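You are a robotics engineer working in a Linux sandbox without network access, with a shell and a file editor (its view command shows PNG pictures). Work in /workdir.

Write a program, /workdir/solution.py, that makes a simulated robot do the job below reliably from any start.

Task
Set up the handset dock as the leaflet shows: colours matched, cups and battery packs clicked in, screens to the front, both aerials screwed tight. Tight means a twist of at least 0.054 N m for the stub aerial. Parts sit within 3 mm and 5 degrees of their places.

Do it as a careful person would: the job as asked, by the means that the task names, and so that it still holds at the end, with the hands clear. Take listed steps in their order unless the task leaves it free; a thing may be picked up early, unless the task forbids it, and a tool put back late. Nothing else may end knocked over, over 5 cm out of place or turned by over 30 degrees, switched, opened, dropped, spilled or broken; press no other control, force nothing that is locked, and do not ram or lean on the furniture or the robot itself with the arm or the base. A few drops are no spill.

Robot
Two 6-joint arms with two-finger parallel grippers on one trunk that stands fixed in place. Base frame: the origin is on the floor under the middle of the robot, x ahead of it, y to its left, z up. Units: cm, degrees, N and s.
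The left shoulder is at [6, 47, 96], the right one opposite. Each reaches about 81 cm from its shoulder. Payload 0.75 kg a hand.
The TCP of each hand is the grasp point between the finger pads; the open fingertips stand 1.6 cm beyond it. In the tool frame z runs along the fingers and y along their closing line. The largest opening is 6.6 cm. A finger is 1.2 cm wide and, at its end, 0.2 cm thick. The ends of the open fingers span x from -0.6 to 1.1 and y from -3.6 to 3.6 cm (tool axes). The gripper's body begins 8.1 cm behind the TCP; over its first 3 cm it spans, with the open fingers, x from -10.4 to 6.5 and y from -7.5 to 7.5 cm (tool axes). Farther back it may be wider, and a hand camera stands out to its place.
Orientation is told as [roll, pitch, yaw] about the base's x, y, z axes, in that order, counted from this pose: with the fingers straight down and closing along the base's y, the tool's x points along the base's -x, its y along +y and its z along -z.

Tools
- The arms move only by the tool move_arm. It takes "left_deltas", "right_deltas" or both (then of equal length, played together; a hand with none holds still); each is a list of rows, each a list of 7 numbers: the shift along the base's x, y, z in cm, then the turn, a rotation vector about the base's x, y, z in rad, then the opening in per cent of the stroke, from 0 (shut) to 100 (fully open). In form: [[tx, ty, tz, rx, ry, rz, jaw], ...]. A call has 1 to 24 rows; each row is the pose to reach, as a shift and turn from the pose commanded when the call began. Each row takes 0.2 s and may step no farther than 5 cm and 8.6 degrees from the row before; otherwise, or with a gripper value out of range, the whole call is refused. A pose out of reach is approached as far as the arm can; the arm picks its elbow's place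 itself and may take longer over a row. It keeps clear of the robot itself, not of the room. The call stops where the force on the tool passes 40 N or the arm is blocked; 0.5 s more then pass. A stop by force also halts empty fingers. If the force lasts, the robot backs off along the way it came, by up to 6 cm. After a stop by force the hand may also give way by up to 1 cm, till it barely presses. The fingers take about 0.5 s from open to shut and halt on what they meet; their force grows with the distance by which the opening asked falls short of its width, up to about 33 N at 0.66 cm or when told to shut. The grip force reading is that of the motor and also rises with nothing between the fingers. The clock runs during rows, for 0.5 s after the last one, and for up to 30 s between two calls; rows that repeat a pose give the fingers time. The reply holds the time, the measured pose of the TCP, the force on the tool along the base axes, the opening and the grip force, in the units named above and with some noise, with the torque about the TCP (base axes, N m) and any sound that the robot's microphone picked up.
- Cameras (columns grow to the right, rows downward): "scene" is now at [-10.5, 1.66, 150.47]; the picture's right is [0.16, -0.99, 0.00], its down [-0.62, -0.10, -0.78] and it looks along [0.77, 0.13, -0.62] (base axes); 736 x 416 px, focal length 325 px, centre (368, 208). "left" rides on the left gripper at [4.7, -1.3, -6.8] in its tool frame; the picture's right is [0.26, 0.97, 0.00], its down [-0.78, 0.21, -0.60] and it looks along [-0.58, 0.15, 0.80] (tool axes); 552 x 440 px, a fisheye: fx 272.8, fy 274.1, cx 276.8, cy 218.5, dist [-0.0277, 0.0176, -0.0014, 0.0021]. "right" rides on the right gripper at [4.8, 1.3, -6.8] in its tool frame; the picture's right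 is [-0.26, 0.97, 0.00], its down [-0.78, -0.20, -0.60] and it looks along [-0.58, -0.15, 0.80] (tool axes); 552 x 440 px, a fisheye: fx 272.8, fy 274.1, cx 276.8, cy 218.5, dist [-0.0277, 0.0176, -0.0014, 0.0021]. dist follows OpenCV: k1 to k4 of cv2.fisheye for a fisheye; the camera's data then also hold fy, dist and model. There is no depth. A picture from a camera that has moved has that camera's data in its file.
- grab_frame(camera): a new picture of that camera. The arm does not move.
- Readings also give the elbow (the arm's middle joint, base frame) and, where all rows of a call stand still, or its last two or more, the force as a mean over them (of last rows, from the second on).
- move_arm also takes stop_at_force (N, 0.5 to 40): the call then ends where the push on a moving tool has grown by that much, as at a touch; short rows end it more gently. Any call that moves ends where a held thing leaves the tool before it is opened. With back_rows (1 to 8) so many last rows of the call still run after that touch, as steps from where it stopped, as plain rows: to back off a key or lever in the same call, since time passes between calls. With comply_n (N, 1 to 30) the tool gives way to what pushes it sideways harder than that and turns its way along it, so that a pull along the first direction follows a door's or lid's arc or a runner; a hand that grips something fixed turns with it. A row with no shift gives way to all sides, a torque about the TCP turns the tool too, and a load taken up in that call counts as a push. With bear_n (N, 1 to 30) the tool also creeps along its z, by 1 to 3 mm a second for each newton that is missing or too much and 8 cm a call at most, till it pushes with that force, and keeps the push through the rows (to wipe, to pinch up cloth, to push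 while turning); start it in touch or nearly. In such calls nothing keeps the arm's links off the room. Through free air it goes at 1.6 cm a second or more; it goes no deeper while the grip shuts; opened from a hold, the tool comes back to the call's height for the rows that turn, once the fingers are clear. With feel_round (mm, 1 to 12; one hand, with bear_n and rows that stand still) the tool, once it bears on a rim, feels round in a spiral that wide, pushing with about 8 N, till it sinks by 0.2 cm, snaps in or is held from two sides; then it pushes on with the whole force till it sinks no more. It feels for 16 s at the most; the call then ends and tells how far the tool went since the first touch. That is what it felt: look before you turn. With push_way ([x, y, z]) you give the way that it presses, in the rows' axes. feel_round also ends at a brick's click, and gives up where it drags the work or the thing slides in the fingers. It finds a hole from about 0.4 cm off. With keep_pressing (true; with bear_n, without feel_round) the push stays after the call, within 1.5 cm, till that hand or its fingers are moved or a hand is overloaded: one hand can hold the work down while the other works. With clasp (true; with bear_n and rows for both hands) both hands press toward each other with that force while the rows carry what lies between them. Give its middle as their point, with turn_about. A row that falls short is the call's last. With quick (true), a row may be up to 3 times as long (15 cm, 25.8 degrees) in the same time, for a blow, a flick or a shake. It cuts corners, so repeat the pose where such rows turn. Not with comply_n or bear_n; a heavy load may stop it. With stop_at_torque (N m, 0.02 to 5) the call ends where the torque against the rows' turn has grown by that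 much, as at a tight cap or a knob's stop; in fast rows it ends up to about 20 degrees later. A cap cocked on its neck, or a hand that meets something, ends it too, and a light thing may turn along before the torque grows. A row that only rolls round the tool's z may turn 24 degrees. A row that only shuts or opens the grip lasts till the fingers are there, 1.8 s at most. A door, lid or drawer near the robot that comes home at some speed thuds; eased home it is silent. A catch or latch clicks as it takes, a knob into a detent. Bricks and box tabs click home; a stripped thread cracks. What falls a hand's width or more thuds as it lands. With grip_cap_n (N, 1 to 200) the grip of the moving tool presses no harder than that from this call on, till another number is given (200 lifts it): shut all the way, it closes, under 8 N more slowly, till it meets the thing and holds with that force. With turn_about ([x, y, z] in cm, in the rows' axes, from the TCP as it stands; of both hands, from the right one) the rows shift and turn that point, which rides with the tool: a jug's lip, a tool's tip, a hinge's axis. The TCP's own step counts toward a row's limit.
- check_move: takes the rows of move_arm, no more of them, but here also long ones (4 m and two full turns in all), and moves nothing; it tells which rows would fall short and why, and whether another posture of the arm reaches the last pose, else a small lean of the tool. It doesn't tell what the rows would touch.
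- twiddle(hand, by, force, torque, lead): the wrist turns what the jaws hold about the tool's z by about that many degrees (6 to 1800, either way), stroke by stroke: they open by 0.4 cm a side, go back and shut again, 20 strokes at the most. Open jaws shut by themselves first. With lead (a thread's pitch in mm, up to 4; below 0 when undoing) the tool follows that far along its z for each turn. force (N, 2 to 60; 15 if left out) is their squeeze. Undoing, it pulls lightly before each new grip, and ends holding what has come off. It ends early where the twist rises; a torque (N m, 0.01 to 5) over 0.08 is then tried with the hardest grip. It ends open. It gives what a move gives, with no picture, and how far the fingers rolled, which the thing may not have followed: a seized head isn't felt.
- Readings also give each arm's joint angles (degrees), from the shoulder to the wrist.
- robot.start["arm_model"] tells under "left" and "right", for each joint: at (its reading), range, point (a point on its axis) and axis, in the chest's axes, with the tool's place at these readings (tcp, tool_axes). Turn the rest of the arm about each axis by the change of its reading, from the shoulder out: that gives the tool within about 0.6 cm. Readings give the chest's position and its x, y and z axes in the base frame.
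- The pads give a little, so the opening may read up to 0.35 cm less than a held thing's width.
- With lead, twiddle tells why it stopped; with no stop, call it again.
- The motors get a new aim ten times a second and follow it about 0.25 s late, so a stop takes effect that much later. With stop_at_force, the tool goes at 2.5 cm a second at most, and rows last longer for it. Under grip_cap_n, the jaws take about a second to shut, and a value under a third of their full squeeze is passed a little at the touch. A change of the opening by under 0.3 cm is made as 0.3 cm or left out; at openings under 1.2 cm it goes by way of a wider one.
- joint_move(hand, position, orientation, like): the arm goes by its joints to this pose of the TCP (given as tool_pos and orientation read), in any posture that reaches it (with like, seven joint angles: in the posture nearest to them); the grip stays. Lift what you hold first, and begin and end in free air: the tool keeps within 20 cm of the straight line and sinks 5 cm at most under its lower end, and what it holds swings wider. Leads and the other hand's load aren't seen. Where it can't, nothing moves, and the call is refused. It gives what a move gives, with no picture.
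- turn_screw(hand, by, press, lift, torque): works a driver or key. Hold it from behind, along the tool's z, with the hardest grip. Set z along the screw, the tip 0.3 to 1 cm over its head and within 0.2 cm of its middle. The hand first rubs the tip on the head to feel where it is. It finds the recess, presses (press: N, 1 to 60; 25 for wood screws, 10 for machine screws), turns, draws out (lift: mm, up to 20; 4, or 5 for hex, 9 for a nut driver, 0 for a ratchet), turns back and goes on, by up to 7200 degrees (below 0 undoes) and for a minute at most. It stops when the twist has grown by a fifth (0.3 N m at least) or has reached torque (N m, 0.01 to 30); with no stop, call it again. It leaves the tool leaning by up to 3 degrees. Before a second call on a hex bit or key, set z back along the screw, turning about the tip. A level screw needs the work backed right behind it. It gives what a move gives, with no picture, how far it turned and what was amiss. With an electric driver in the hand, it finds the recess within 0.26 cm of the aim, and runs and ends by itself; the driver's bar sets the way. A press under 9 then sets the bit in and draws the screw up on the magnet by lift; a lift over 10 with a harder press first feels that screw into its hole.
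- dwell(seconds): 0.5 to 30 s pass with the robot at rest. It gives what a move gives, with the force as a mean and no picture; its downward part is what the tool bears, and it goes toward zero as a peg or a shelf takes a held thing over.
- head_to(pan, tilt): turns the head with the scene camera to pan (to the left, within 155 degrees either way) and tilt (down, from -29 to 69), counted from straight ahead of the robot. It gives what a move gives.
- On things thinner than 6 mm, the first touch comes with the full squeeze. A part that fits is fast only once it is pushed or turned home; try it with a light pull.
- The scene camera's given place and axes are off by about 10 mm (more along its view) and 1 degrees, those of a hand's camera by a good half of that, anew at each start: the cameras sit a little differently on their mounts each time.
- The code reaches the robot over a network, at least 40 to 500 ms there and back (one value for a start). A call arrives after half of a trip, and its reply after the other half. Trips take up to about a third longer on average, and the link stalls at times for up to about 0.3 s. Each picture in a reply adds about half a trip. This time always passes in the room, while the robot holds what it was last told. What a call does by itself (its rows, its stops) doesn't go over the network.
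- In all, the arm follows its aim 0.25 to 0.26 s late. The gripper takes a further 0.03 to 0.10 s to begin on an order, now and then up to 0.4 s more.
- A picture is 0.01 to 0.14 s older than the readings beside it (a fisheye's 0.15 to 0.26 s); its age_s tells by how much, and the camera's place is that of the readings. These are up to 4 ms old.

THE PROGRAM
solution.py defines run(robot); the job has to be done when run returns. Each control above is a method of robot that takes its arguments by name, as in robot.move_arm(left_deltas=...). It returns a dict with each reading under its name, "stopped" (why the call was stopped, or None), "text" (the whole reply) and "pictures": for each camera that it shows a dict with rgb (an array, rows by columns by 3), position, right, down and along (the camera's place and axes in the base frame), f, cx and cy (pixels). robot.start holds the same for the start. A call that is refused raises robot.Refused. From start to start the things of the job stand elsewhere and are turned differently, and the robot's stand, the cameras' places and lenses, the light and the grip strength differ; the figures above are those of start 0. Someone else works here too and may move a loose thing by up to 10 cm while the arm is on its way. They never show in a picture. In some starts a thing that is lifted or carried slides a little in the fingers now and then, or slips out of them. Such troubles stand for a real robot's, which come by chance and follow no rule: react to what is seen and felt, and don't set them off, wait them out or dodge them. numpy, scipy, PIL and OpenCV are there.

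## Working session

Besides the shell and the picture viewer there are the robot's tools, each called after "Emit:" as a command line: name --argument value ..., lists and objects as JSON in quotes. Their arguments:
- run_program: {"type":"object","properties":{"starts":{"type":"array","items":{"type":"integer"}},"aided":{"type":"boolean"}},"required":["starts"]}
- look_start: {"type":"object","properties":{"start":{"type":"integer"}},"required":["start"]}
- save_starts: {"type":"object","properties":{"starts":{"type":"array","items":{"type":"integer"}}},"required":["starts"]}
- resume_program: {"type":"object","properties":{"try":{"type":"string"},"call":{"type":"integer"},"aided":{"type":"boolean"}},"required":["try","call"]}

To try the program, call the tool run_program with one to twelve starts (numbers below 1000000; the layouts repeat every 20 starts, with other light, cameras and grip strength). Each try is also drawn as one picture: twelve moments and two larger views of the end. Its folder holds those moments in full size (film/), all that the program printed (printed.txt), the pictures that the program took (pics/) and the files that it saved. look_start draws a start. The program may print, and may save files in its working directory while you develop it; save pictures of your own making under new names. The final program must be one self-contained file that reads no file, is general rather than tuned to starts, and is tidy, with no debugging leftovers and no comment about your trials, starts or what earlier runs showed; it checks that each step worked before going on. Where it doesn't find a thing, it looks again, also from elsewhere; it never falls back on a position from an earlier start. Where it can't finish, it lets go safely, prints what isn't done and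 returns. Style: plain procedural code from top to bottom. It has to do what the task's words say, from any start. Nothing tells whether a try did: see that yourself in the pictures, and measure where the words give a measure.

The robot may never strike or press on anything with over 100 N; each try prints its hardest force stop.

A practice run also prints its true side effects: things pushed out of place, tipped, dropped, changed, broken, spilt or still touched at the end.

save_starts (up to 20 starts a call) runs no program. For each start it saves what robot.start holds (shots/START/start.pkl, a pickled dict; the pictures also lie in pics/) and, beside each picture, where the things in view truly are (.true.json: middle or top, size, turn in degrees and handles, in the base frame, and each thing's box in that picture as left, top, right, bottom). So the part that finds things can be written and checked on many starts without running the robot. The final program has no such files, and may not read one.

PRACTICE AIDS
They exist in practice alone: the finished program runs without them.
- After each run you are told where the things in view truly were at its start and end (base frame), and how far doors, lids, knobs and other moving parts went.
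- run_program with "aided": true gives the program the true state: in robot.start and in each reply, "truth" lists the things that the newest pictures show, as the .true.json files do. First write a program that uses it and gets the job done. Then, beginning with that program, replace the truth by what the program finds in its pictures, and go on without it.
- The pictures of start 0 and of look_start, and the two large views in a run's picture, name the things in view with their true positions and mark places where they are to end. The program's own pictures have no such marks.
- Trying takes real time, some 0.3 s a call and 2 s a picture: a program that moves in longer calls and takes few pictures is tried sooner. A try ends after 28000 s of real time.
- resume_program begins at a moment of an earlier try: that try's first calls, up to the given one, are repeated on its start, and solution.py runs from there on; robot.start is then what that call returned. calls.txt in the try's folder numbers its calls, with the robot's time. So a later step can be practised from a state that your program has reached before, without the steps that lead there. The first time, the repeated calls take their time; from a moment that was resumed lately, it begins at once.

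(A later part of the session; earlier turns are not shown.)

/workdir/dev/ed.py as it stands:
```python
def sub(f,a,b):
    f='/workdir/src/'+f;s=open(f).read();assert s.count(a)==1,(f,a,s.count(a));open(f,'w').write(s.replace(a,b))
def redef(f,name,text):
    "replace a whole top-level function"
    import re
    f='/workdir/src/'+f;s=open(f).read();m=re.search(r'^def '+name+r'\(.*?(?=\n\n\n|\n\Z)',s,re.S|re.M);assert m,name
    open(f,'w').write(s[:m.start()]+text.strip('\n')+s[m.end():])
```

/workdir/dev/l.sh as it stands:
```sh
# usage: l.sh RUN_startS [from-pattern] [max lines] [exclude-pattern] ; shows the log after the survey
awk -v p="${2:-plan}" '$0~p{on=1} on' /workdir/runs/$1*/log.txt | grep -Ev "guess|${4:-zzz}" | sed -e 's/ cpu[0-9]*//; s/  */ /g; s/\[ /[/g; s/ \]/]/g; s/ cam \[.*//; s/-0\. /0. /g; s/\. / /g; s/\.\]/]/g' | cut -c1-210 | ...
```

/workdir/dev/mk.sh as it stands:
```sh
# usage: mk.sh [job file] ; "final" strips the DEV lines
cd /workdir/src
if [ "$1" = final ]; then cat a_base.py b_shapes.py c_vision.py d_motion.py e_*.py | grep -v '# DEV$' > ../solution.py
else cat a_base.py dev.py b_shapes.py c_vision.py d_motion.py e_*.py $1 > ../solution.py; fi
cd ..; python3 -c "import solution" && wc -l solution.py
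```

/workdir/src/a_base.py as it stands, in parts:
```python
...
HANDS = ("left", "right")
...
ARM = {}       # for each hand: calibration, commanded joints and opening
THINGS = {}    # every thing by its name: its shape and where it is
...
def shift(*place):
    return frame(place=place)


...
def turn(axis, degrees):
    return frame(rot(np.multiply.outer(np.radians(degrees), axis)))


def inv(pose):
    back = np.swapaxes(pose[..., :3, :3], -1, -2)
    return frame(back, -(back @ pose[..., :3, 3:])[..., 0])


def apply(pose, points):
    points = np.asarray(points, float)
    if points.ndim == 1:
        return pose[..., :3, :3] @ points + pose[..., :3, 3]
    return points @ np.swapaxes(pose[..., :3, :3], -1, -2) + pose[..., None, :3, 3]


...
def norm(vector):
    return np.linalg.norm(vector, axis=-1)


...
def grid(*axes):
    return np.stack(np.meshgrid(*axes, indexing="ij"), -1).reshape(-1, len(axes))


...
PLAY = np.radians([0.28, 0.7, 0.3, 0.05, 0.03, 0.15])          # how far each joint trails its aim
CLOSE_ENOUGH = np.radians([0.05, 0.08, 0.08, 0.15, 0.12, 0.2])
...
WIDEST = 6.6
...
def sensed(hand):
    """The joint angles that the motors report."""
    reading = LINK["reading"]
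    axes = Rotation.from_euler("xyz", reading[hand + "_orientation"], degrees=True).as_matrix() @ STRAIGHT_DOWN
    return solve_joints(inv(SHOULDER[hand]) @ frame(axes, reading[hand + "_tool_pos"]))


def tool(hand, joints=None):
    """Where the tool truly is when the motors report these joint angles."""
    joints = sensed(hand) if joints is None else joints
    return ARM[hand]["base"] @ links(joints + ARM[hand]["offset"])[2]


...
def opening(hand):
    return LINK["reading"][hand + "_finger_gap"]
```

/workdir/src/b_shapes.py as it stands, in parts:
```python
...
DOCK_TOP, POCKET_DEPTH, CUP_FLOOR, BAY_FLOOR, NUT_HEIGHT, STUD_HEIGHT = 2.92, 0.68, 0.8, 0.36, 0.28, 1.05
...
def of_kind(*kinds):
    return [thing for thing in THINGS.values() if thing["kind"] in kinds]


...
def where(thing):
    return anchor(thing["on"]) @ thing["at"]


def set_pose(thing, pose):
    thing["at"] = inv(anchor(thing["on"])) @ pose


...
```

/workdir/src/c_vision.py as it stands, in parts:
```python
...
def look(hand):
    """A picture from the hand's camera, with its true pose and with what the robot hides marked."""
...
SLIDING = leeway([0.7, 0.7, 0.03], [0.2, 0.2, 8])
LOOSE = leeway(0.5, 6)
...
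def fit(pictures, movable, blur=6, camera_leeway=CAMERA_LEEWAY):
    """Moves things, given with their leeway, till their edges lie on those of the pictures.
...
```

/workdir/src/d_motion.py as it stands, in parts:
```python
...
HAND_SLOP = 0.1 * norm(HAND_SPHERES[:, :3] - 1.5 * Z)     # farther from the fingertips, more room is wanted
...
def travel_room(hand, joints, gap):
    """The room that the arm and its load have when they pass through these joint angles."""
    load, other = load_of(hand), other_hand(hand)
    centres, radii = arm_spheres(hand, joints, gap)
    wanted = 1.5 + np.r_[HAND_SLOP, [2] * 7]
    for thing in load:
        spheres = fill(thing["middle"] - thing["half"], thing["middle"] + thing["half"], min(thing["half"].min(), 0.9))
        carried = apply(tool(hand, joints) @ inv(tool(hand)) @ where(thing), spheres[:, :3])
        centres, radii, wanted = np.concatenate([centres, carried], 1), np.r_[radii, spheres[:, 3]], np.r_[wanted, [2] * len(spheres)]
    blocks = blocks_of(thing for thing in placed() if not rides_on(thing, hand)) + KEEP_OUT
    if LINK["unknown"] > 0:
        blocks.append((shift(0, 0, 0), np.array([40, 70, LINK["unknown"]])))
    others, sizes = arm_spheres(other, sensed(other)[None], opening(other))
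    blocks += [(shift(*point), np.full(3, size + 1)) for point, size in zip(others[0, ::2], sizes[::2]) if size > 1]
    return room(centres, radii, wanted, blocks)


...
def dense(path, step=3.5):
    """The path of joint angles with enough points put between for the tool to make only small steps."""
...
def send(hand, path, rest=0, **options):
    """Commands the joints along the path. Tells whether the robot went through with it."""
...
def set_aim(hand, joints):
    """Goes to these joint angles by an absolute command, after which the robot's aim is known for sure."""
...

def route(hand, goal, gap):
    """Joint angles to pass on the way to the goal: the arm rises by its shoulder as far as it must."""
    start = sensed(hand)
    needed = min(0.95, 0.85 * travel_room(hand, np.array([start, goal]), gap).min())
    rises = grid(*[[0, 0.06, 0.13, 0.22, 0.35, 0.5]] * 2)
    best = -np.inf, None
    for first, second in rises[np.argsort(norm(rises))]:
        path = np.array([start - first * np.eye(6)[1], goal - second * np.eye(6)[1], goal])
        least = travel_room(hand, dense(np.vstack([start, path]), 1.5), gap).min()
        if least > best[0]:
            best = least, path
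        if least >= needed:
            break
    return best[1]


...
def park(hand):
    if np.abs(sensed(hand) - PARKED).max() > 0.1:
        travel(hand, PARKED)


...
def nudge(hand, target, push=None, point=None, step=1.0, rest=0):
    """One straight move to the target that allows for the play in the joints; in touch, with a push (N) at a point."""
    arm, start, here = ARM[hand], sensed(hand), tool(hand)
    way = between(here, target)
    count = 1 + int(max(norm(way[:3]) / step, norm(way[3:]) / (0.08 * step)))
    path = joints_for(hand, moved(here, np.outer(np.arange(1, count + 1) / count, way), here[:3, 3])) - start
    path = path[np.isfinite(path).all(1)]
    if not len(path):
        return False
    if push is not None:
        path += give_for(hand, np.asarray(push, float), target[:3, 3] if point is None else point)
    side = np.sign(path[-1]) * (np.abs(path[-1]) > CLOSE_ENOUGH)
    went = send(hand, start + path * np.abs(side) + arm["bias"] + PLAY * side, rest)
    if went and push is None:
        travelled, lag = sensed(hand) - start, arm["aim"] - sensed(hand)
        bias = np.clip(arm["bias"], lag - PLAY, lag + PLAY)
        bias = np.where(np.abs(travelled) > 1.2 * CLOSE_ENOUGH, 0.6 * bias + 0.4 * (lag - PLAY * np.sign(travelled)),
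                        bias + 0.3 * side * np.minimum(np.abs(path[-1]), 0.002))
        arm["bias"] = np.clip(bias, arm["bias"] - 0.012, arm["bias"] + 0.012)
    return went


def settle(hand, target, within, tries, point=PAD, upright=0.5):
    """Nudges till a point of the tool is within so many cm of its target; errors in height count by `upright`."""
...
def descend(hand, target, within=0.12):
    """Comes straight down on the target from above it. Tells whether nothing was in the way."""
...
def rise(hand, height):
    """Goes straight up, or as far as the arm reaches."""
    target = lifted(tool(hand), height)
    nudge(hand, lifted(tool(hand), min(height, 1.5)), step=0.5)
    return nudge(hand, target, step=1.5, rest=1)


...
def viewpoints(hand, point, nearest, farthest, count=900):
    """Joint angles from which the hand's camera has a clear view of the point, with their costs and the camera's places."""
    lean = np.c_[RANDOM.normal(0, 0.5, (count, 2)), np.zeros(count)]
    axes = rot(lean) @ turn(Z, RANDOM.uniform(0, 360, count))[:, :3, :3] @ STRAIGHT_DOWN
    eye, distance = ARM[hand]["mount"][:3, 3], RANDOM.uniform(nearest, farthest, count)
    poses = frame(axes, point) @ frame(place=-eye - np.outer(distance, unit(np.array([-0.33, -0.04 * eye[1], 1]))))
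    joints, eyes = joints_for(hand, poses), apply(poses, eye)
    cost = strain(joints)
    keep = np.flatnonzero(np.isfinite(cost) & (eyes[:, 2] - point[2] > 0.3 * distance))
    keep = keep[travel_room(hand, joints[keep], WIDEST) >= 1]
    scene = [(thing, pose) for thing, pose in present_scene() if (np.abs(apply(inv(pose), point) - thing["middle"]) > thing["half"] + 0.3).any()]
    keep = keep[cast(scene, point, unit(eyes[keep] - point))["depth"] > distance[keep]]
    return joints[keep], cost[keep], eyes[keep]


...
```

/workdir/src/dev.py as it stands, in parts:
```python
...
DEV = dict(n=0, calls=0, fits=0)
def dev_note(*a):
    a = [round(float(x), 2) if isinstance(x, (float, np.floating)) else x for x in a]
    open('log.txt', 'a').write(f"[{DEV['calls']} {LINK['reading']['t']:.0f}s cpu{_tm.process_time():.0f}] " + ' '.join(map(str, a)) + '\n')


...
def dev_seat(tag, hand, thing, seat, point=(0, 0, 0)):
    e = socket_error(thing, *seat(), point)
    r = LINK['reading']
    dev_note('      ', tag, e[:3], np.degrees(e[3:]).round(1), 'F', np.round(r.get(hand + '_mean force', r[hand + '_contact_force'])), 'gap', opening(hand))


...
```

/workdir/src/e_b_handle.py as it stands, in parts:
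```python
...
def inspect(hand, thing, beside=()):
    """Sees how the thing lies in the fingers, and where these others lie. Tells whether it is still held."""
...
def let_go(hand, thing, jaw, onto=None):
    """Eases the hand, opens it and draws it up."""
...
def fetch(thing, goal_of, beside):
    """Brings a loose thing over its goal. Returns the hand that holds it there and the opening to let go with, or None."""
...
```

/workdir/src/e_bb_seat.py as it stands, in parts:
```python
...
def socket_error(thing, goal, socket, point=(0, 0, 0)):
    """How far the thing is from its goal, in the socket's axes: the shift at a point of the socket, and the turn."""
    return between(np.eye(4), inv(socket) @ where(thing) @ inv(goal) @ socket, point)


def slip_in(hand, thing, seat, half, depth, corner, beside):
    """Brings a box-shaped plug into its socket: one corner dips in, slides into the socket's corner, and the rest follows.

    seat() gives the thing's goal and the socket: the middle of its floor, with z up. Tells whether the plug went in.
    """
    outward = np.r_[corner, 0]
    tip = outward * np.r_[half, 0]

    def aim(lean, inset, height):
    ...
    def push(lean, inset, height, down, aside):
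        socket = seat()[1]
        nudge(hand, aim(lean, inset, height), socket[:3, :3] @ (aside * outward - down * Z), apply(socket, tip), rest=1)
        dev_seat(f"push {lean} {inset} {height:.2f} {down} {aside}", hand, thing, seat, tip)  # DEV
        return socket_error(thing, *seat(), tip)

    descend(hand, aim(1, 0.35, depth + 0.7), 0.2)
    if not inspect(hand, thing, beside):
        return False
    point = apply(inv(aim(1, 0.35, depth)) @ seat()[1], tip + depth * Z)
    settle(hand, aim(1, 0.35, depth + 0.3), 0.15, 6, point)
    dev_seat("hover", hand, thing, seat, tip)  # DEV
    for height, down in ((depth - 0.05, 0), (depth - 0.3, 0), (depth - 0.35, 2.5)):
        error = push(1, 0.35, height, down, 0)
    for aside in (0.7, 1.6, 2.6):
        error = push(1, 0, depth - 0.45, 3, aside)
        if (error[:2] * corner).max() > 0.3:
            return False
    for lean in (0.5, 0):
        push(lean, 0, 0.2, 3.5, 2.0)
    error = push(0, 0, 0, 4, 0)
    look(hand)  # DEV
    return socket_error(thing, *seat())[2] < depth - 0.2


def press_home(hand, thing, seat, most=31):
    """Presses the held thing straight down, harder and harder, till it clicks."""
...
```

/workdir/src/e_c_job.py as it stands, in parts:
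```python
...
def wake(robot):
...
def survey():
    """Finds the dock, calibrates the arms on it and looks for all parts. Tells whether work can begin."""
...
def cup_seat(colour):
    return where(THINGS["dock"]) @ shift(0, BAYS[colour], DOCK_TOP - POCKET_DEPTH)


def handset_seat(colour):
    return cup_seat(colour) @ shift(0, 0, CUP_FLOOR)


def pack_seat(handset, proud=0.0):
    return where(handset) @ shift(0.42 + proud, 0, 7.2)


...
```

```bash
cd /workdir; python3 - <<'EOF'
import sys,re;sys.path.insert(0,'dev')
from ed import *
sub('d_motion.py','''    wanted = 1.5 + np.r_[HAND_SLOP, [2] * 7]
''','''    wanted = 4 + np.r_[HAND_SLOP, [2] * 7]
''')
sub('d_motion.py','''np.r_[wanted, [2] * len(spheres)]''','''np.r_[wanted, [4.5] * len(spheres)]''')
sub('d_motion.py','''joints[keep], WIDEST) >= 1]''','''joints[keep], WIDEST) >= 0.8]''')
redef('d_motion.py','route','''
def route(hand, goal, gap):
    """The least risky way to the goal on which the arm first rises by its shoulder and at last sinks by it."""
    start, shoulder = sensed(hand), np.eye(6)[1]
    rises = grid(*[[0, 0.1, 0.22, 0.36, 0.55]] * 2)
    best = np.inf, None
    for first, second in rises[np.argsort(rises.sum(1))]:
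        path = np.array([start, start - first * shoulder, goal - second * shoulder, goal])
        if best[0] > 0.1 * (first + second):
            risk = (np.exp(6 - 6 * travel_room(hand, dense(path, 1.8), gap)) - 1).sum() / 400
            best = min(best, (risk + 0.1 * (first + second), path), key=lambda pair: pair[0])
    return best[1]
''')
redef('d_motion.py','travel','''
def learn_bias(hand, start, least, rate):
    """Joints that have just come from the start by more than the least angle show how far off their aim they settle."""
    arm, here = ARM[hand], sensed(hand)
    lag = arm["aim"] - here
    bias = np.clip(arm["bias"], lag - PLAY, lag + PLAY)
    bias = np.where(np.abs(here - start) > least, bias + rate * (lag - PLAY * np.sign(here - start) - bias), bias)
    arm["bias"] = np.clip(bias, arm["bias"] - 0.012, arm["bias"] + 0.012)


def travel(hand, goal, jaw=None):
    """Goes through free air to these joint angles. Tells whether it got there."""
    arm = ARM[hand]
    if not np.isfinite(goal).all():
        return False
    if arm["astray"]:
        set_aim(hand, sensed(hand) + arm["bias"] - 0.02 * np.eye(6)[1])
    if jaw is not None:
        arm["jaw"] = jaw
    way = route(hand, goal, max(arm["jaw"], opening(hand)))
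    path, trailing, origin = [], np.zeros(6), way[0]
    for start, end, step in zip(way, way[1:], (2, 3.5, 2)):
        if norm(end - start) > 0:
            moving = np.abs(end - start) > CLOSE_ENOUGH
            trailing, origin = np.where(moving, PLAY * np.sign(end - start), trailing), np.where(moving, start, origin)
            path += list(dense(np.array([start, end, end]), step)[1:] + trailing + arm["bias"])
    went = send(hand, path or [arm["aim"]])
    if went:
        learn_bias(hand, origin, 0.03, 0.4)
    return went
''')
sub('d_motion.py','''        travelled, lag = sensed(hand) - start, arm["aim"] - sensed(hand)
        bias = np.clip(arm["bias"], lag - PLAY, lag + PLAY)
        bias = np.where(np.abs(travelled) > 1.2 * CLOSE_ENOUGH, 0.6 * bias + 0.4 * (lag - PLAY * np.sign(travelled)),
                        bias + 0.3 * side * np.minimum(np.abs(path[-1]), 0.002))
        arm["bias"] = np.clip(bias, arm["bias"] - 0.012, arm["bias"] + 0.012)
''','''        learn_bias(hand, start, 1.2 * CLOSE_ENOUGH, 0.4)
        stuck = np.abs(sensed(hand) - start) <= 1.2 * CLOSE_ENOUGH
        arm["bias"] = arm["bias"] + 0.3 * stuck * side * np.minimum(np.abs(path[-1]), 0.002)
''')
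s=open('src/e_bb_seat.py').read()
s=s.replace('def slip_in(hand, thing, seat, half, depth, corner, beside):','def slip_in(hand, thing, seat, half, depth, corner, beside, firmly):')
s=s.replace('for aside in (0.7, 1.6, 2.6):','for aside in firmly * np.array([0.3, 0.6, 1]):').replace('push(lean, 0, 0.2, 3.5, 2.0)','push(lean, 0, depth - 0.5, 3.5, 0.75 * firmly)').replace('push(0, 0, 0, 4, 0)','push(0, 0, depth - 0.68, 4, 0)')
s+='''

def lower_into(hand, thing, seat, depth, beside, aside=np.zeros(3)):
    """Lowers the held thing straight into a socket that is so deep. Tells whether it went down to the floor."""
    def aim(height):
        goal, socket = seat()
        return socket @ shift(*(height * Z + aside)) @ inv(socket) @ goal @ inv(thing["at"])

    descend(hand, aim(depth + 0.6), 0.2)
    if not inspect(hand, thing, beside):
        return False
    foot = apply(inv(aim(0)), seat()[1][:3, 3])
    settle(hand, aim(depth + 0.3), 0.1, 8, foot)
    dev_seat("hover", hand, thing, seat)  # DEV
    for height in np.r_[depth - 0.1, depth - 0.45, np.linspace(depth - 0.9, 0, 1 + int(depth / 0.9))]:
        for force in (0, 2, 4):
            nudge(hand, aim(height), -force * Z, apply(tool(hand), foot))
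            dev_seat(f"lower {height:.2f} {force}", hand, thing, seat)  # DEV
            if socket_error(thing, *seat())[2] < height + 0.35:
                break
        else:
            return False
    nudge(hand, aim(0), -4 * Z, apply(tool(hand), foot), rest=1)
    dev_seat("floor", hand, thing, seat)  # DEV
    return True
'''
open('src/e_bb_seat.py','w').write(s)
sub('e_c_job.py','shift(0.42 + proud, 0, 7.2)','shift(BAY_FLOOR + proud, 0, 7.21)')
EOF
cat > src/x_2.py <<'EOF'


CORNERS = np.array([(1, 1), (-1, -1), (1, -1), (-1, 1)])


def toward_shoulder(hand, socket):
    return np.sign(apply(inv(socket), ARM[hand]["base"][:3, 3])[:2])


def fit_cup(colour):
    cup, dock = THINGS[colour + " cup"], THINGS["dock"]

    def seat():
        return cup_seat(colour), cup_seat(colour)
    held = fetch(cup, lambda: cup_seat(colour), [dock])
    if held is None:
        return False
    hand, jaw, _ = held
    for attempt in range(4):
        corner = toward_shoulder(hand, seat()[1]) * CORNERS[attempt]
        dev_note("ATTEMPT", cup["name"], hand, attempt, corner)
        if slip_in(hand, cup, seat, np.array([1.9, 3.1]), POCKET_DEPTH, corner, [dock], 2.6):
            clicked = press_home(hand, cup, seat)
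            dev_note("CLICK" if clicked else "NOCLICK")
            if clicked:
                break
        rise(hand, 3)
    let_go(hand, cup, jaw, "dock")
    set_pose(cup, cup_seat(colour))
    cup["done"] = True
    look(hand)


def lay_pack(handset, pack):
    def seat():
        return pack_seat(handset), pack_seat(handset) @ turn(Y, 90)
    held = fetch(pack, lambda: pack_seat(handset, 0.4), [handset])
    if held is None:
        return False
    hand, jaw, _ = held
    for attempt in range(4):
        corner = toward_shoulder(hand, seat()[1]) * CORNERS[attempt]
        dev_note("ATTEMPT", pack["name"], hand, attempt, corner)
        if slip_in(hand, pack, seat, np.array([3.02, 1.8]), 1.3 - BAY_FLOOR, corner, [handset], 1.2):
            break
        rise(hand, 3)
    inspect(hand, pack, [handset])
    dev_seat("END", hand, pack, seat)
    let_go(hand, pack, jaw, handset["name"])
    picture = look(hand)
    set_pose(pack, pack_seat(handset, 0.4))
    fit([picture], [(handset, SLIDING)])
    fit([picture], [(pack, LOOSE)])
    dev_seat("LEFT", hand, pack, seat)
    set_pose(pack, pack_seat(handset, 0.4))


def stand_handset(colour):
    handset, dock = THINGS[colour + " handset"], THINGS["dock"]

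    def seat():
        return handset_seat(colour), handset_seat(colour)
    held = fetch(handset, lambda: handset_seat(colour), [dock])
    if held is None:
        return False
    hand, jaw, _ = held
    for attempt in range(4):
        dev_note("ATTEMPT", handset["name"], hand, attempt)
        if lower_into(hand, handset, seat, 3.4, [dock]):
            break
        rise(hand, 3)
    inspect(hand, handset, [dock])
    dev_seat("END", hand, handset, seat)
    let_go(hand, handset, jaw, "dock")
    fit([look(hand)], [(handset, LOOSE)])
    dev_seat("LEFT", hand, handset, seat)
    set_pose(handset, handset_seat(colour))


def run(robot):
    wake(robot)
    if survey():
        for colour in ("green", "blue", "yellow"):
            fit_cup(colour)
        for colour, pack in zip(("green", "blue", "yellow"), of_kind("pack")):
            lay_pack(THINGS[colour + " handset"], pack)
            stand_handset(colour)
        for hand in HANDS:
            park(hand)
        look("left")
EOF
sh dev/mk.sh x_2.py; python3 dev/dry.py 10 2>&1 | tail -5
```

```text
1724 solution.py
/workdir/dev/dry.py:16: RuntimeWarning: invalid value encountered in arccos
  out.append(f"{h[0]}{np.degrees(np.arccos(-(a@g['pose'])[2,2])):.0f}>{np.degrees(np.arccos(-T[2,2])):.0f}"+(f"/J3 {q[2]:.0f}" if fin else ''))
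10 [46.5, 6.0] 3s grc:r0>0,l15>15/J3 67 blc:r0>nan,l15>15/J3 66 yec:r15>15/J3 61 pap:l0>0/J3 86 pap:l0>0/J3 94 pap:l0>0/J3 98 grh:l30>60,l15>15/J3 64 yeh:l15>75,l45>45/J3 54 blh:l30>60,l45>45/J3 109 bls:r45>45/J3 52 grs:r30>30/J3 66 yes:r15>15/J3 82 aea:rnan>nan,l15>15/J3 64 aea:r15>15/J3 60
```

Emit:
run_program --starts '[10,0]' --aided true

```text
start 10: the program ran to its end; ended at 1767 s after 1068 calls; force stops 0; side effects: none; picture: runs/016_start10/film.png
truly, at the start (base frame, cm): blue handset middle [49.0, 36.5, 76.9], turned -88.0 degrees; blue stylus middle [36.2, -29.9, 81.0], turned -90.0 degrees; green handset middle [49.0, 45.0, 76.9], turned -92.0 degrees; green stylus middle [36.2, -18.9, 81.0], turned -90.0 degrees; yellow handset middle [49.0, 28.0, 76.9], turned -89.0 degrees; yellow stylus middle [36.2, -24.4, 81.0], turned -90.0 degrees; blue cup middle [53.0, -29.0, 77.7], turned -86.0 degrees; battery pack middle [34.5, 31.0, 76.5], turned -93.0 degrees; green cup middle [53.0, -18.5, 77.7], turned -93.0 degrees; battery pack middle [34.5, 23.0, 76.5], turned -88.0 degrees; yellow cup middle [44.5, -24.5, 77.7], turned -88.0 degrees; battery pack middle [34.5, 15.0, 76.5], turned -86.0 degrees; stub aerial middle [43.5, -16.5, 80.2], turned -90.0 degrees; stub aerial middle [43.5, -32.5, 80.2], turned -90.0 degrees; charging dock middle [46.5, 6.0, 77.6], turned -90.0 degrees; dock board middle [43.0, 6.0, 76.4], turned -90.0 degrees
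truly, at the end (base frame, cm): blue handset middle [37.9, 36.8, 76.9], turned 160.0 degrees; blue stylus middle [36.5, -29.5, 80.9], turned -93.0 degrees; green handset middle [30.1, 31.3, 76.9], turned 158.0 degrees; green stylus middle [36.5, -18.5, 80.9], turned -90.0 degrees; yellow handset middle [45.5, 42.1, 78.3], turned 161.0 degrees; yellow stylus middle [36.5, -24.0, 80.9], turned -93.0 degrees; blue cup middle [46.4, 17.0, 79.9], turned -89.0 degrees; battery pack middle [29.9, 30.6, 78.7], turned 158.0 degrees; green cup middle [46.5, 7.0, 79.9], turned -90.0 degrees; battery pack middle [37.7, 36.2, 78.4], turned 161.0 degrees; yellow cup middle [46.5, -3.1, 80.5], turned 94.0 degrees; stub aerial middle [43.5, -16.5, 80.2], turned -90.0 degrees; stub aerial middle [43.5, -32.5, 80.2], turned -90.0 degrees; teal t-shirt middle [37.1, -53.6, 78.7], its own corners (two of the hem, then the upper outer ends) [[37.0, -61.6, 75.2], [36.0, -54.2, 75.1], [46.4, -48.7, 75.1], [28.8, -59.0, 75.1]], the middle of its top edge [38.4, -45.2, 75.5], 19% lying open; washcloth middle [58.0, -49.8, 77.2], its own corners [[56.9, -54.6, 75.3], [64.1, -45.8, 75.3], [54.6, -47.7, 78.9], [48.7, -56.8, 75.3]], 28% lying open
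truly, parts that move: left drawer of the table slides from 0 (shut) to 310 (open) mm: 0 at the start, 0 to 0 on the way, 0 at the end; right drawer of the table slides from 0 (shut) to 310 (open) mm: 0 at the start, 0 to 0 on the way, 0 at the end

start 0: the program ran to its end; ended at 1176 s after 721 calls; force stops 0; side effects: none; picture: runs/016_start0/film.png
truly, at the start (base frame, cm): blue handset middle [59.0, 31.5, 76.9], turned -88.0 degrees; blue stylus middle [46.2, -34.9, 81.0], turned -90.0 degrees; green handset middle [59.0, 40.0, 76.9], turned -92.0 degrees; green stylus middle [46.2, -23.9, 81.0], turned -90.0 degrees; yellow handset middle [59.0, 23.0, 76.9], turned -89.0 degrees; yellow stylus middle [46.2, -29.4, 81.0], turned -90.0 degrees; blue cup middle [63.0, -34.0, 77.7], turned -86.0 degrees; battery pack middle [44.5, 26.0, 76.5], turned -93.0 degrees; green cup middle [63.0, -23.5, 77.7], turned -93.0 degrees; battery pack middle [44.5, 18.0, 76.5], turned -88.0 degrees; yellow cup middle [54.5, -29.5, 77.7], turned -88.0 degrees; battery pack middle [44.5, 10.0, 76.5], turned -86.0 degrees; stub aerial middle [53.5, -21.5, 80.2], turned -90.0 degrees; stub aerial middle [53.5, -37.5, 80.2], turned -90.0 degrees; dock board middle [53.0, 1.0, 76.4], turned -90.0 degrees; charging dock middle [56.5, 1.0, 77.6], turned -90.0 degrees
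truly, at the end (base frame, cm): blue handset middle [45.8, 25.5, 78.1], turned -170.0 degrees; blue stylus middle [46.5, -34.5, 80.9], turned -91.0 degrees; green handset middle [41.9, 40.0, 78.1], turned -172.0 degrees; green stylus middle [46.5, -23.5, 80.9], turned -92.0 degrees; yellow handset middle [41.2, -8.3, 78.2], turned -35.0 degrees; yellow stylus middle [46.3, -29.0, 81.0], turned -91.0 degrees; blue cup middle [56.5, 12.0, 79.9], turned -91.0 degrees; green cup middle [56.5, 2.0, 79.9], turned -91.0 degrees; yellow cup middle [56.5, -8.0, 79.9], turned -89.0 degrees; battery pack middle [45.4, -4.1, 76.5], turned -179.0 degrees; stub aerial middle [53.5, -21.5, 80.2], turned -90.0 degrees; stub aerial middle [53.5, -37.5, 80.2], turned -90.0 degrees; teal t-shirt middle [47.1, -58.6, 78.7], its own corners (two of the hem, then the upper outer ends) [[47.0, -66.6, 75.2], [46.0, -59.2, 75.1], [56.4, -53.7, 75.1], [38.8, -64.0, 75.1]], the middle of its top edge [48.4, -50.3, 75.5], 19% lying open
truly, parts that move: left drawer of the table slides from 0 (shut) to 310 (open) mm: 0 at the start, 0 to 0 on the way, 0 at the end; right drawer of the table slides from 0 (shut) to 310 (open) mm: 0 at the start, 0 to 0 on the way, 0 at the end; brown mailer left front ear turns from 90 (shut) to 0 (open) degrees: -0 at the start, -0 to -0 on the way, -0 at the end
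```

```bash
cd /workdir; sh dev/l.sh 016_start10 "plan" 110 "fit|TRUTH| push | down |press|hover" | cut -c1-170
```

```text
[66 131s] plan green cup right total 1.75 pick 0.0 place 0.0 to [-12.5 -12 2.1] [0 0 1] grasp [0 0 1.78] dir [0 0 -1] [0 0 -1] [54 40 83 4 56 113]
[89 172s] plan green cup left total 0.21 pick 0.01 place 0.02 to [0 1 4.34] [0 0 1] grasp [0 -0.01 1.78] dir [0.13 -0.23 -0.97] [0 -0.26 -0.97] [-42 46 68 -11 54 49]
[104 197s] ATTEMPT green cup left 0 [-1 1]
[122 214s] !! move_arm None ['heard: snap']
[122 214s] CLICK
[127 219s] plan blue cup right total 1.83 pick 0.0 place -0.0 to [-12.5 -12 2.1] [0 0 1] grasp [0 0 1.78] dir [0 0 -1] [0 0 -1] [54 40 83 4 57 -66]
[150 257s] plan blue cup left total 0.29 pick 0.01 place 0.02 to [0.02 11.02 4.33] [0 0 1] grasp [0 0.01 1.78] dir [0.13 -0.22 -0.97] [0 0.26 -0.97] [-43 47 67 14 74 -141
[168 289s] ATTEMPT blue cup left 0 [-1 1]
[187 307s] ATTEMPT blue cup left 1 [1 -1]
[204 323s] !! move_arm None ['heard: snap']
[204 323s] CLICK
[209 328s] plan yellow cup right total 2.08 pick 0.75 place 1.11 to [-0.04 -8.91 4.33] [0 0 1] grasp [0 -0.15 2.66] dir [-0.01 0.26 -0.97] [0 0.26 -0.97] [42 50 59 17 61 
[218 345s] plan yellow cup right total 6.56 pick 0.77 place 1.46 to [-12.5 0 3.1] [0 -1 0] grasp [0 -1.49 1.82] dir [0.01 -0.26 -0.97] [0 0.97 -0.26] [48 49 99 131 53 -15
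[246 385s] plan yellow cup left total 2.3 pick 0.01 place 0.01 to [-12.5 -6 3.1] [0 -1 0] grasp [0 0.02 1.81] dir [0 0.26 -0.97] [0 -0.26 -0.97] [-57 41 81 -9 44 -145]
[274 429s] plan yellow cup right total 0.64 pick 0.32 place 0.18 to [-0.04 -8.91 4.33] [0 0 1] grasp [0 0.01 1.79] dir [0 0.71 -0.71] [0 0.71 -0.71] [34 46 81 65 41 -100]
[291 461s] ATTEMPT yellow cup right 0 [-1 -1]
[314 485s] NOCLICK
[316 488s] ATTEMPT yellow cup right 1 [1 1]
[337 509s] NOCLICK
[339 512s] ATTEMPT yellow cup right 2 [-1 1]
[357 529s] ATTEMPT yellow cup right 3 [1 -1]
[378 550s] NOCLICK
[385 558s] plan pack 1 left total 0.22 pick 0.02 place 0.0 to [3.39 39.02 2.94] [1 0 -0] grasp [1.58 0 0] dir [0 0 -1] [0 0 -1] [-4 30 99 3 49 -8]
[397 576s] ATTEMPT pack 1 left 0 [1 -1]
[409 589s] ATTEMPT pack 1 left 1 [-1 1]
[424 602s] END [-0.15 0.02 0.55] [-0.2 1.5 -0.5] F [-2 -3 11] gap 4.08
[429 607s] LEFT [-0.04 0.02 0.49] [0 2.4 -0.2] F [-1 0 -4] gap 6.59
[429 607s] plan green handset left total 2.99 pick 0.04 place 0.11 to [-12.5 30 6.5] [0 0 1] grasp [-0.02 0 6.99] dir [-0.5 0.01 -0.86] [-0.43 -0.75 -0.5] [6 31 117 -42 7
[460 646s] plan green handset left total 0.48 pick 0.1 place 0.07 to [-0.1 1.07 9.51] [0 0 1] grasp [0.01 0 6.98] dir [0.13 0.22 -0.97] [0.26 0 -0.97] [-50 42 65 15 62 -6
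[469 666s] plan green handset left total 0.45 pick 0.06 place 0.07 to [-0.1 1.07 9.51] [0 0 1] grasp [0.01 0 6.98] dir [0.1 0.24 -0.97] [0.26 0 -0.97] [-50 41 66 15 61 12
[485 694s] plan green handset left total 0.48 pick 0.09 place 0.07 to [-0.1 1.07 9.51] [0 0 1] grasp [0.01 0 6.98] dir [0.13 0.22 -0.97] [0.26 0 -0.97] [-50 42 65 15 62 -
[496 716s] plan green handset left total 0.48 pick 0.09 place 0.07 to [-0.1 1.07 9.51] [0 0 1] grasp [0.01 0 6.98] dir [0.14 0.22 -0.97] [0.26 0 -0.97] [-50 42 65 15 62 -
[557 851s] plan green handset left total 0.49 pick 0.11 place 0.07 to [-0.1 1.07 9.51] [0 0 1] grasp [0.01 0 6.98] dir [0.14 0.22 -0.97] [0.26 0 -0.97] [-50 42 65 15 62 -
[565 865s] plan green handset left total 0.47 pick 0.09 place 0.07 to [-0.1 1.07 9.51] [0 0 1] grasp [0.01 0 6.98] dir [0.13 0.22 -0.97] [0.26 0 -0.97] [-50 42 65 15 62 -
[574 881s] plan green handset left total 0.47 pick 0.09 place 0.07 to [-0.1 1.07 9.51] [0 0 1] grasp [0.01 0 6.98] dir [0.13 0.22 -0.97] [0.26 0 -0.97] [-50 42 65 15 62 -
[585 903s] plan green handset left total 0.47 pick 0.09 place 0.07 to [-0.1 1.07 9.51] [0 0 1] grasp [0.01 0 6.98] dir [0.13 0.22 -0.97] [0.26 0 -0.97] [-50 42 65 15 62 -
[596 924s] plan green handset left total 0.47 pick 0.09 place 0.07 to [-0.1 1.07 9.51] [0 0 1] grasp [0.01 0 6.98] dir [0.13 0.22 -0.97] [0.26 0 -0.97] [-50 42 65 15 62 -
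[607 945s] plan green handset left total 0.48 pick 0.09 place 0.07 to [-0.1 1.07 9.51] [0 0 1] grasp [0.01 0 6.98] dir [0.13 0.22 -0.97] [0.26 0 -0.97] [-50 42 65 15 62 -
[644 1026s] plan pack 2 left total 0.2 pick 0.0 place 0.0 to [3.32 30.53 2.94] [1 0 -0] grasp [1.58 0 0] dir [0 0 -1] [0 0 -1] [-15 32 96 3 51 -22]
[655 1042s] ATTEMPT pack 2 left 0 [1 -1]
[668 1055s] ATTEMPT pack 2 left 1 [-1 1]
[684 1068s] END [-0.06 0.02 0.62] [0.3 0.6 0.3] F [-2 -1 6] gap 4.08
[689 1074s] LEFT [-0.07 0.02 0.48] [0.3 1.7 0.5] F [-1 0 -5] gap 6.59
[689 1074s] plan blue handset left total 2.62 pick 0.04 place 0.09 to [0 30 6.5] [0 0 1] grasp [-0.02 0 6.99] dir [-0.5 -0.02 -0.87] [-0.43 -0.75 -0.5] [4 46 83 -43 91 13
[712 1102s] plan blue handset left total 0.25 pick 0.02 place 0.05 to [-0.12 11.07 9.51] [0 0 1] grasp [0 0 6.98] dir [0 0 -1] [0 0 -1] [-38 35 76 3 67 -43]
[721 1120s] plan blue handset left total 2.69 pick 0.3 place 0.1 to [0 36 1.31] [-1 0 0] grasp [0.02 0 3] dir [-0.07 -1 0] [0 0 -1] [-12 24 115 3 38 133]
[737 1162s] plan blue handset left total 4.99 pick 2.16 place 0.21 to [0 36 1.31] [-1 0 0] grasp [0.02 0 3.01] dir [0.81 -0.31 -0.5] [-0.43 -0.25 -0.87] [1 49 74 -11 82 1
[800 1313s] plan pack 3 left total 0.2 pick 0.0 place 0.0 to [3.4 21.94 2.95] [1 0 -0] grasp [1.58 0 0] dir [0 0 -1] [0 0 -1] [-25 36 87 3 55 -31]
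[812 1341s] ATTEMPT pack 3 left 0 [1 -1]
[834 1361s] END [-0.03 0.03 0.42] [-0.2 0.6 0.8] F [-9 6 5] gap 4.08
[839 1366s] LEFT [-0.08 -0.01 0.55] [1.2 -0.5 -0.1] F [-1 0 -4] gap 6.59
[839 1366s] plan yellow handset left total 2.7 pick 0.02 place 0.13 to [0 30 6.5] [0 0 1] grasp [-0.02 0 6.99] dir [-0.26 0 -0.97] [0 -0.97 -0.26] [12 43 105 -69 81 143]
[871 1404s] plan yellow handset left total 2.64 pick 0.02 place 0.13 to [0 30 6.5] [0 0 1] grasp [-0.02 0 6.99] dir [-0.23 0.12 -0.97] [0 -0.97 -0.26] [12 43 105 -69 81 1
[905 1451s] plan yellow handset left total 2.63 pick 0.02 place 0.13 to [0 30 6.5] [0 0 1] grasp [-0.02 0 6.99] dir [-0.22 0.13 -0.97] [0 -0.97 -0.26] [12 43 105 -69 81 1
[939 1499s] plan yellow handset left total 2.54 pick 0.05 place 0.09 to [0 30 6.5] [0 0 1] grasp [-0.02 0 6.99] dir [-0.41 0.28 -0.87] [-0.43 -0.75 -0.5] [4 46 83 -43 91 
[972 1544s] plan yellow handset left total 2.33 pick 0.06 place 0.06 to [0 30 1.31] [-1 0 0] grasp [0.01 0 7.01] dir [-0.36 -0.61 -0.71] [0.35 0.61 -0.71] [-37 37 107 59 
[990 1578s] plan yellow handset left total 0.76 pick 0.06 place 0.31 to [-0.07 -8.93 9.51] [0 0 1] grasp [0.01 0 6.99] dir [0.39 0.59 -0.71] [0.71 0 -0.71] [-64 53 55 50 
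[995 1588s] plan yellow handset left total 3.87 pick 1.39 place 0.06 to [0 30 6.5] [0 0 1] grasp [-0.01 0 6.99] dir [0.6 -0.37 -0.71] [0.35 0.61 -0.71] [-37 29 108 55 61 
```

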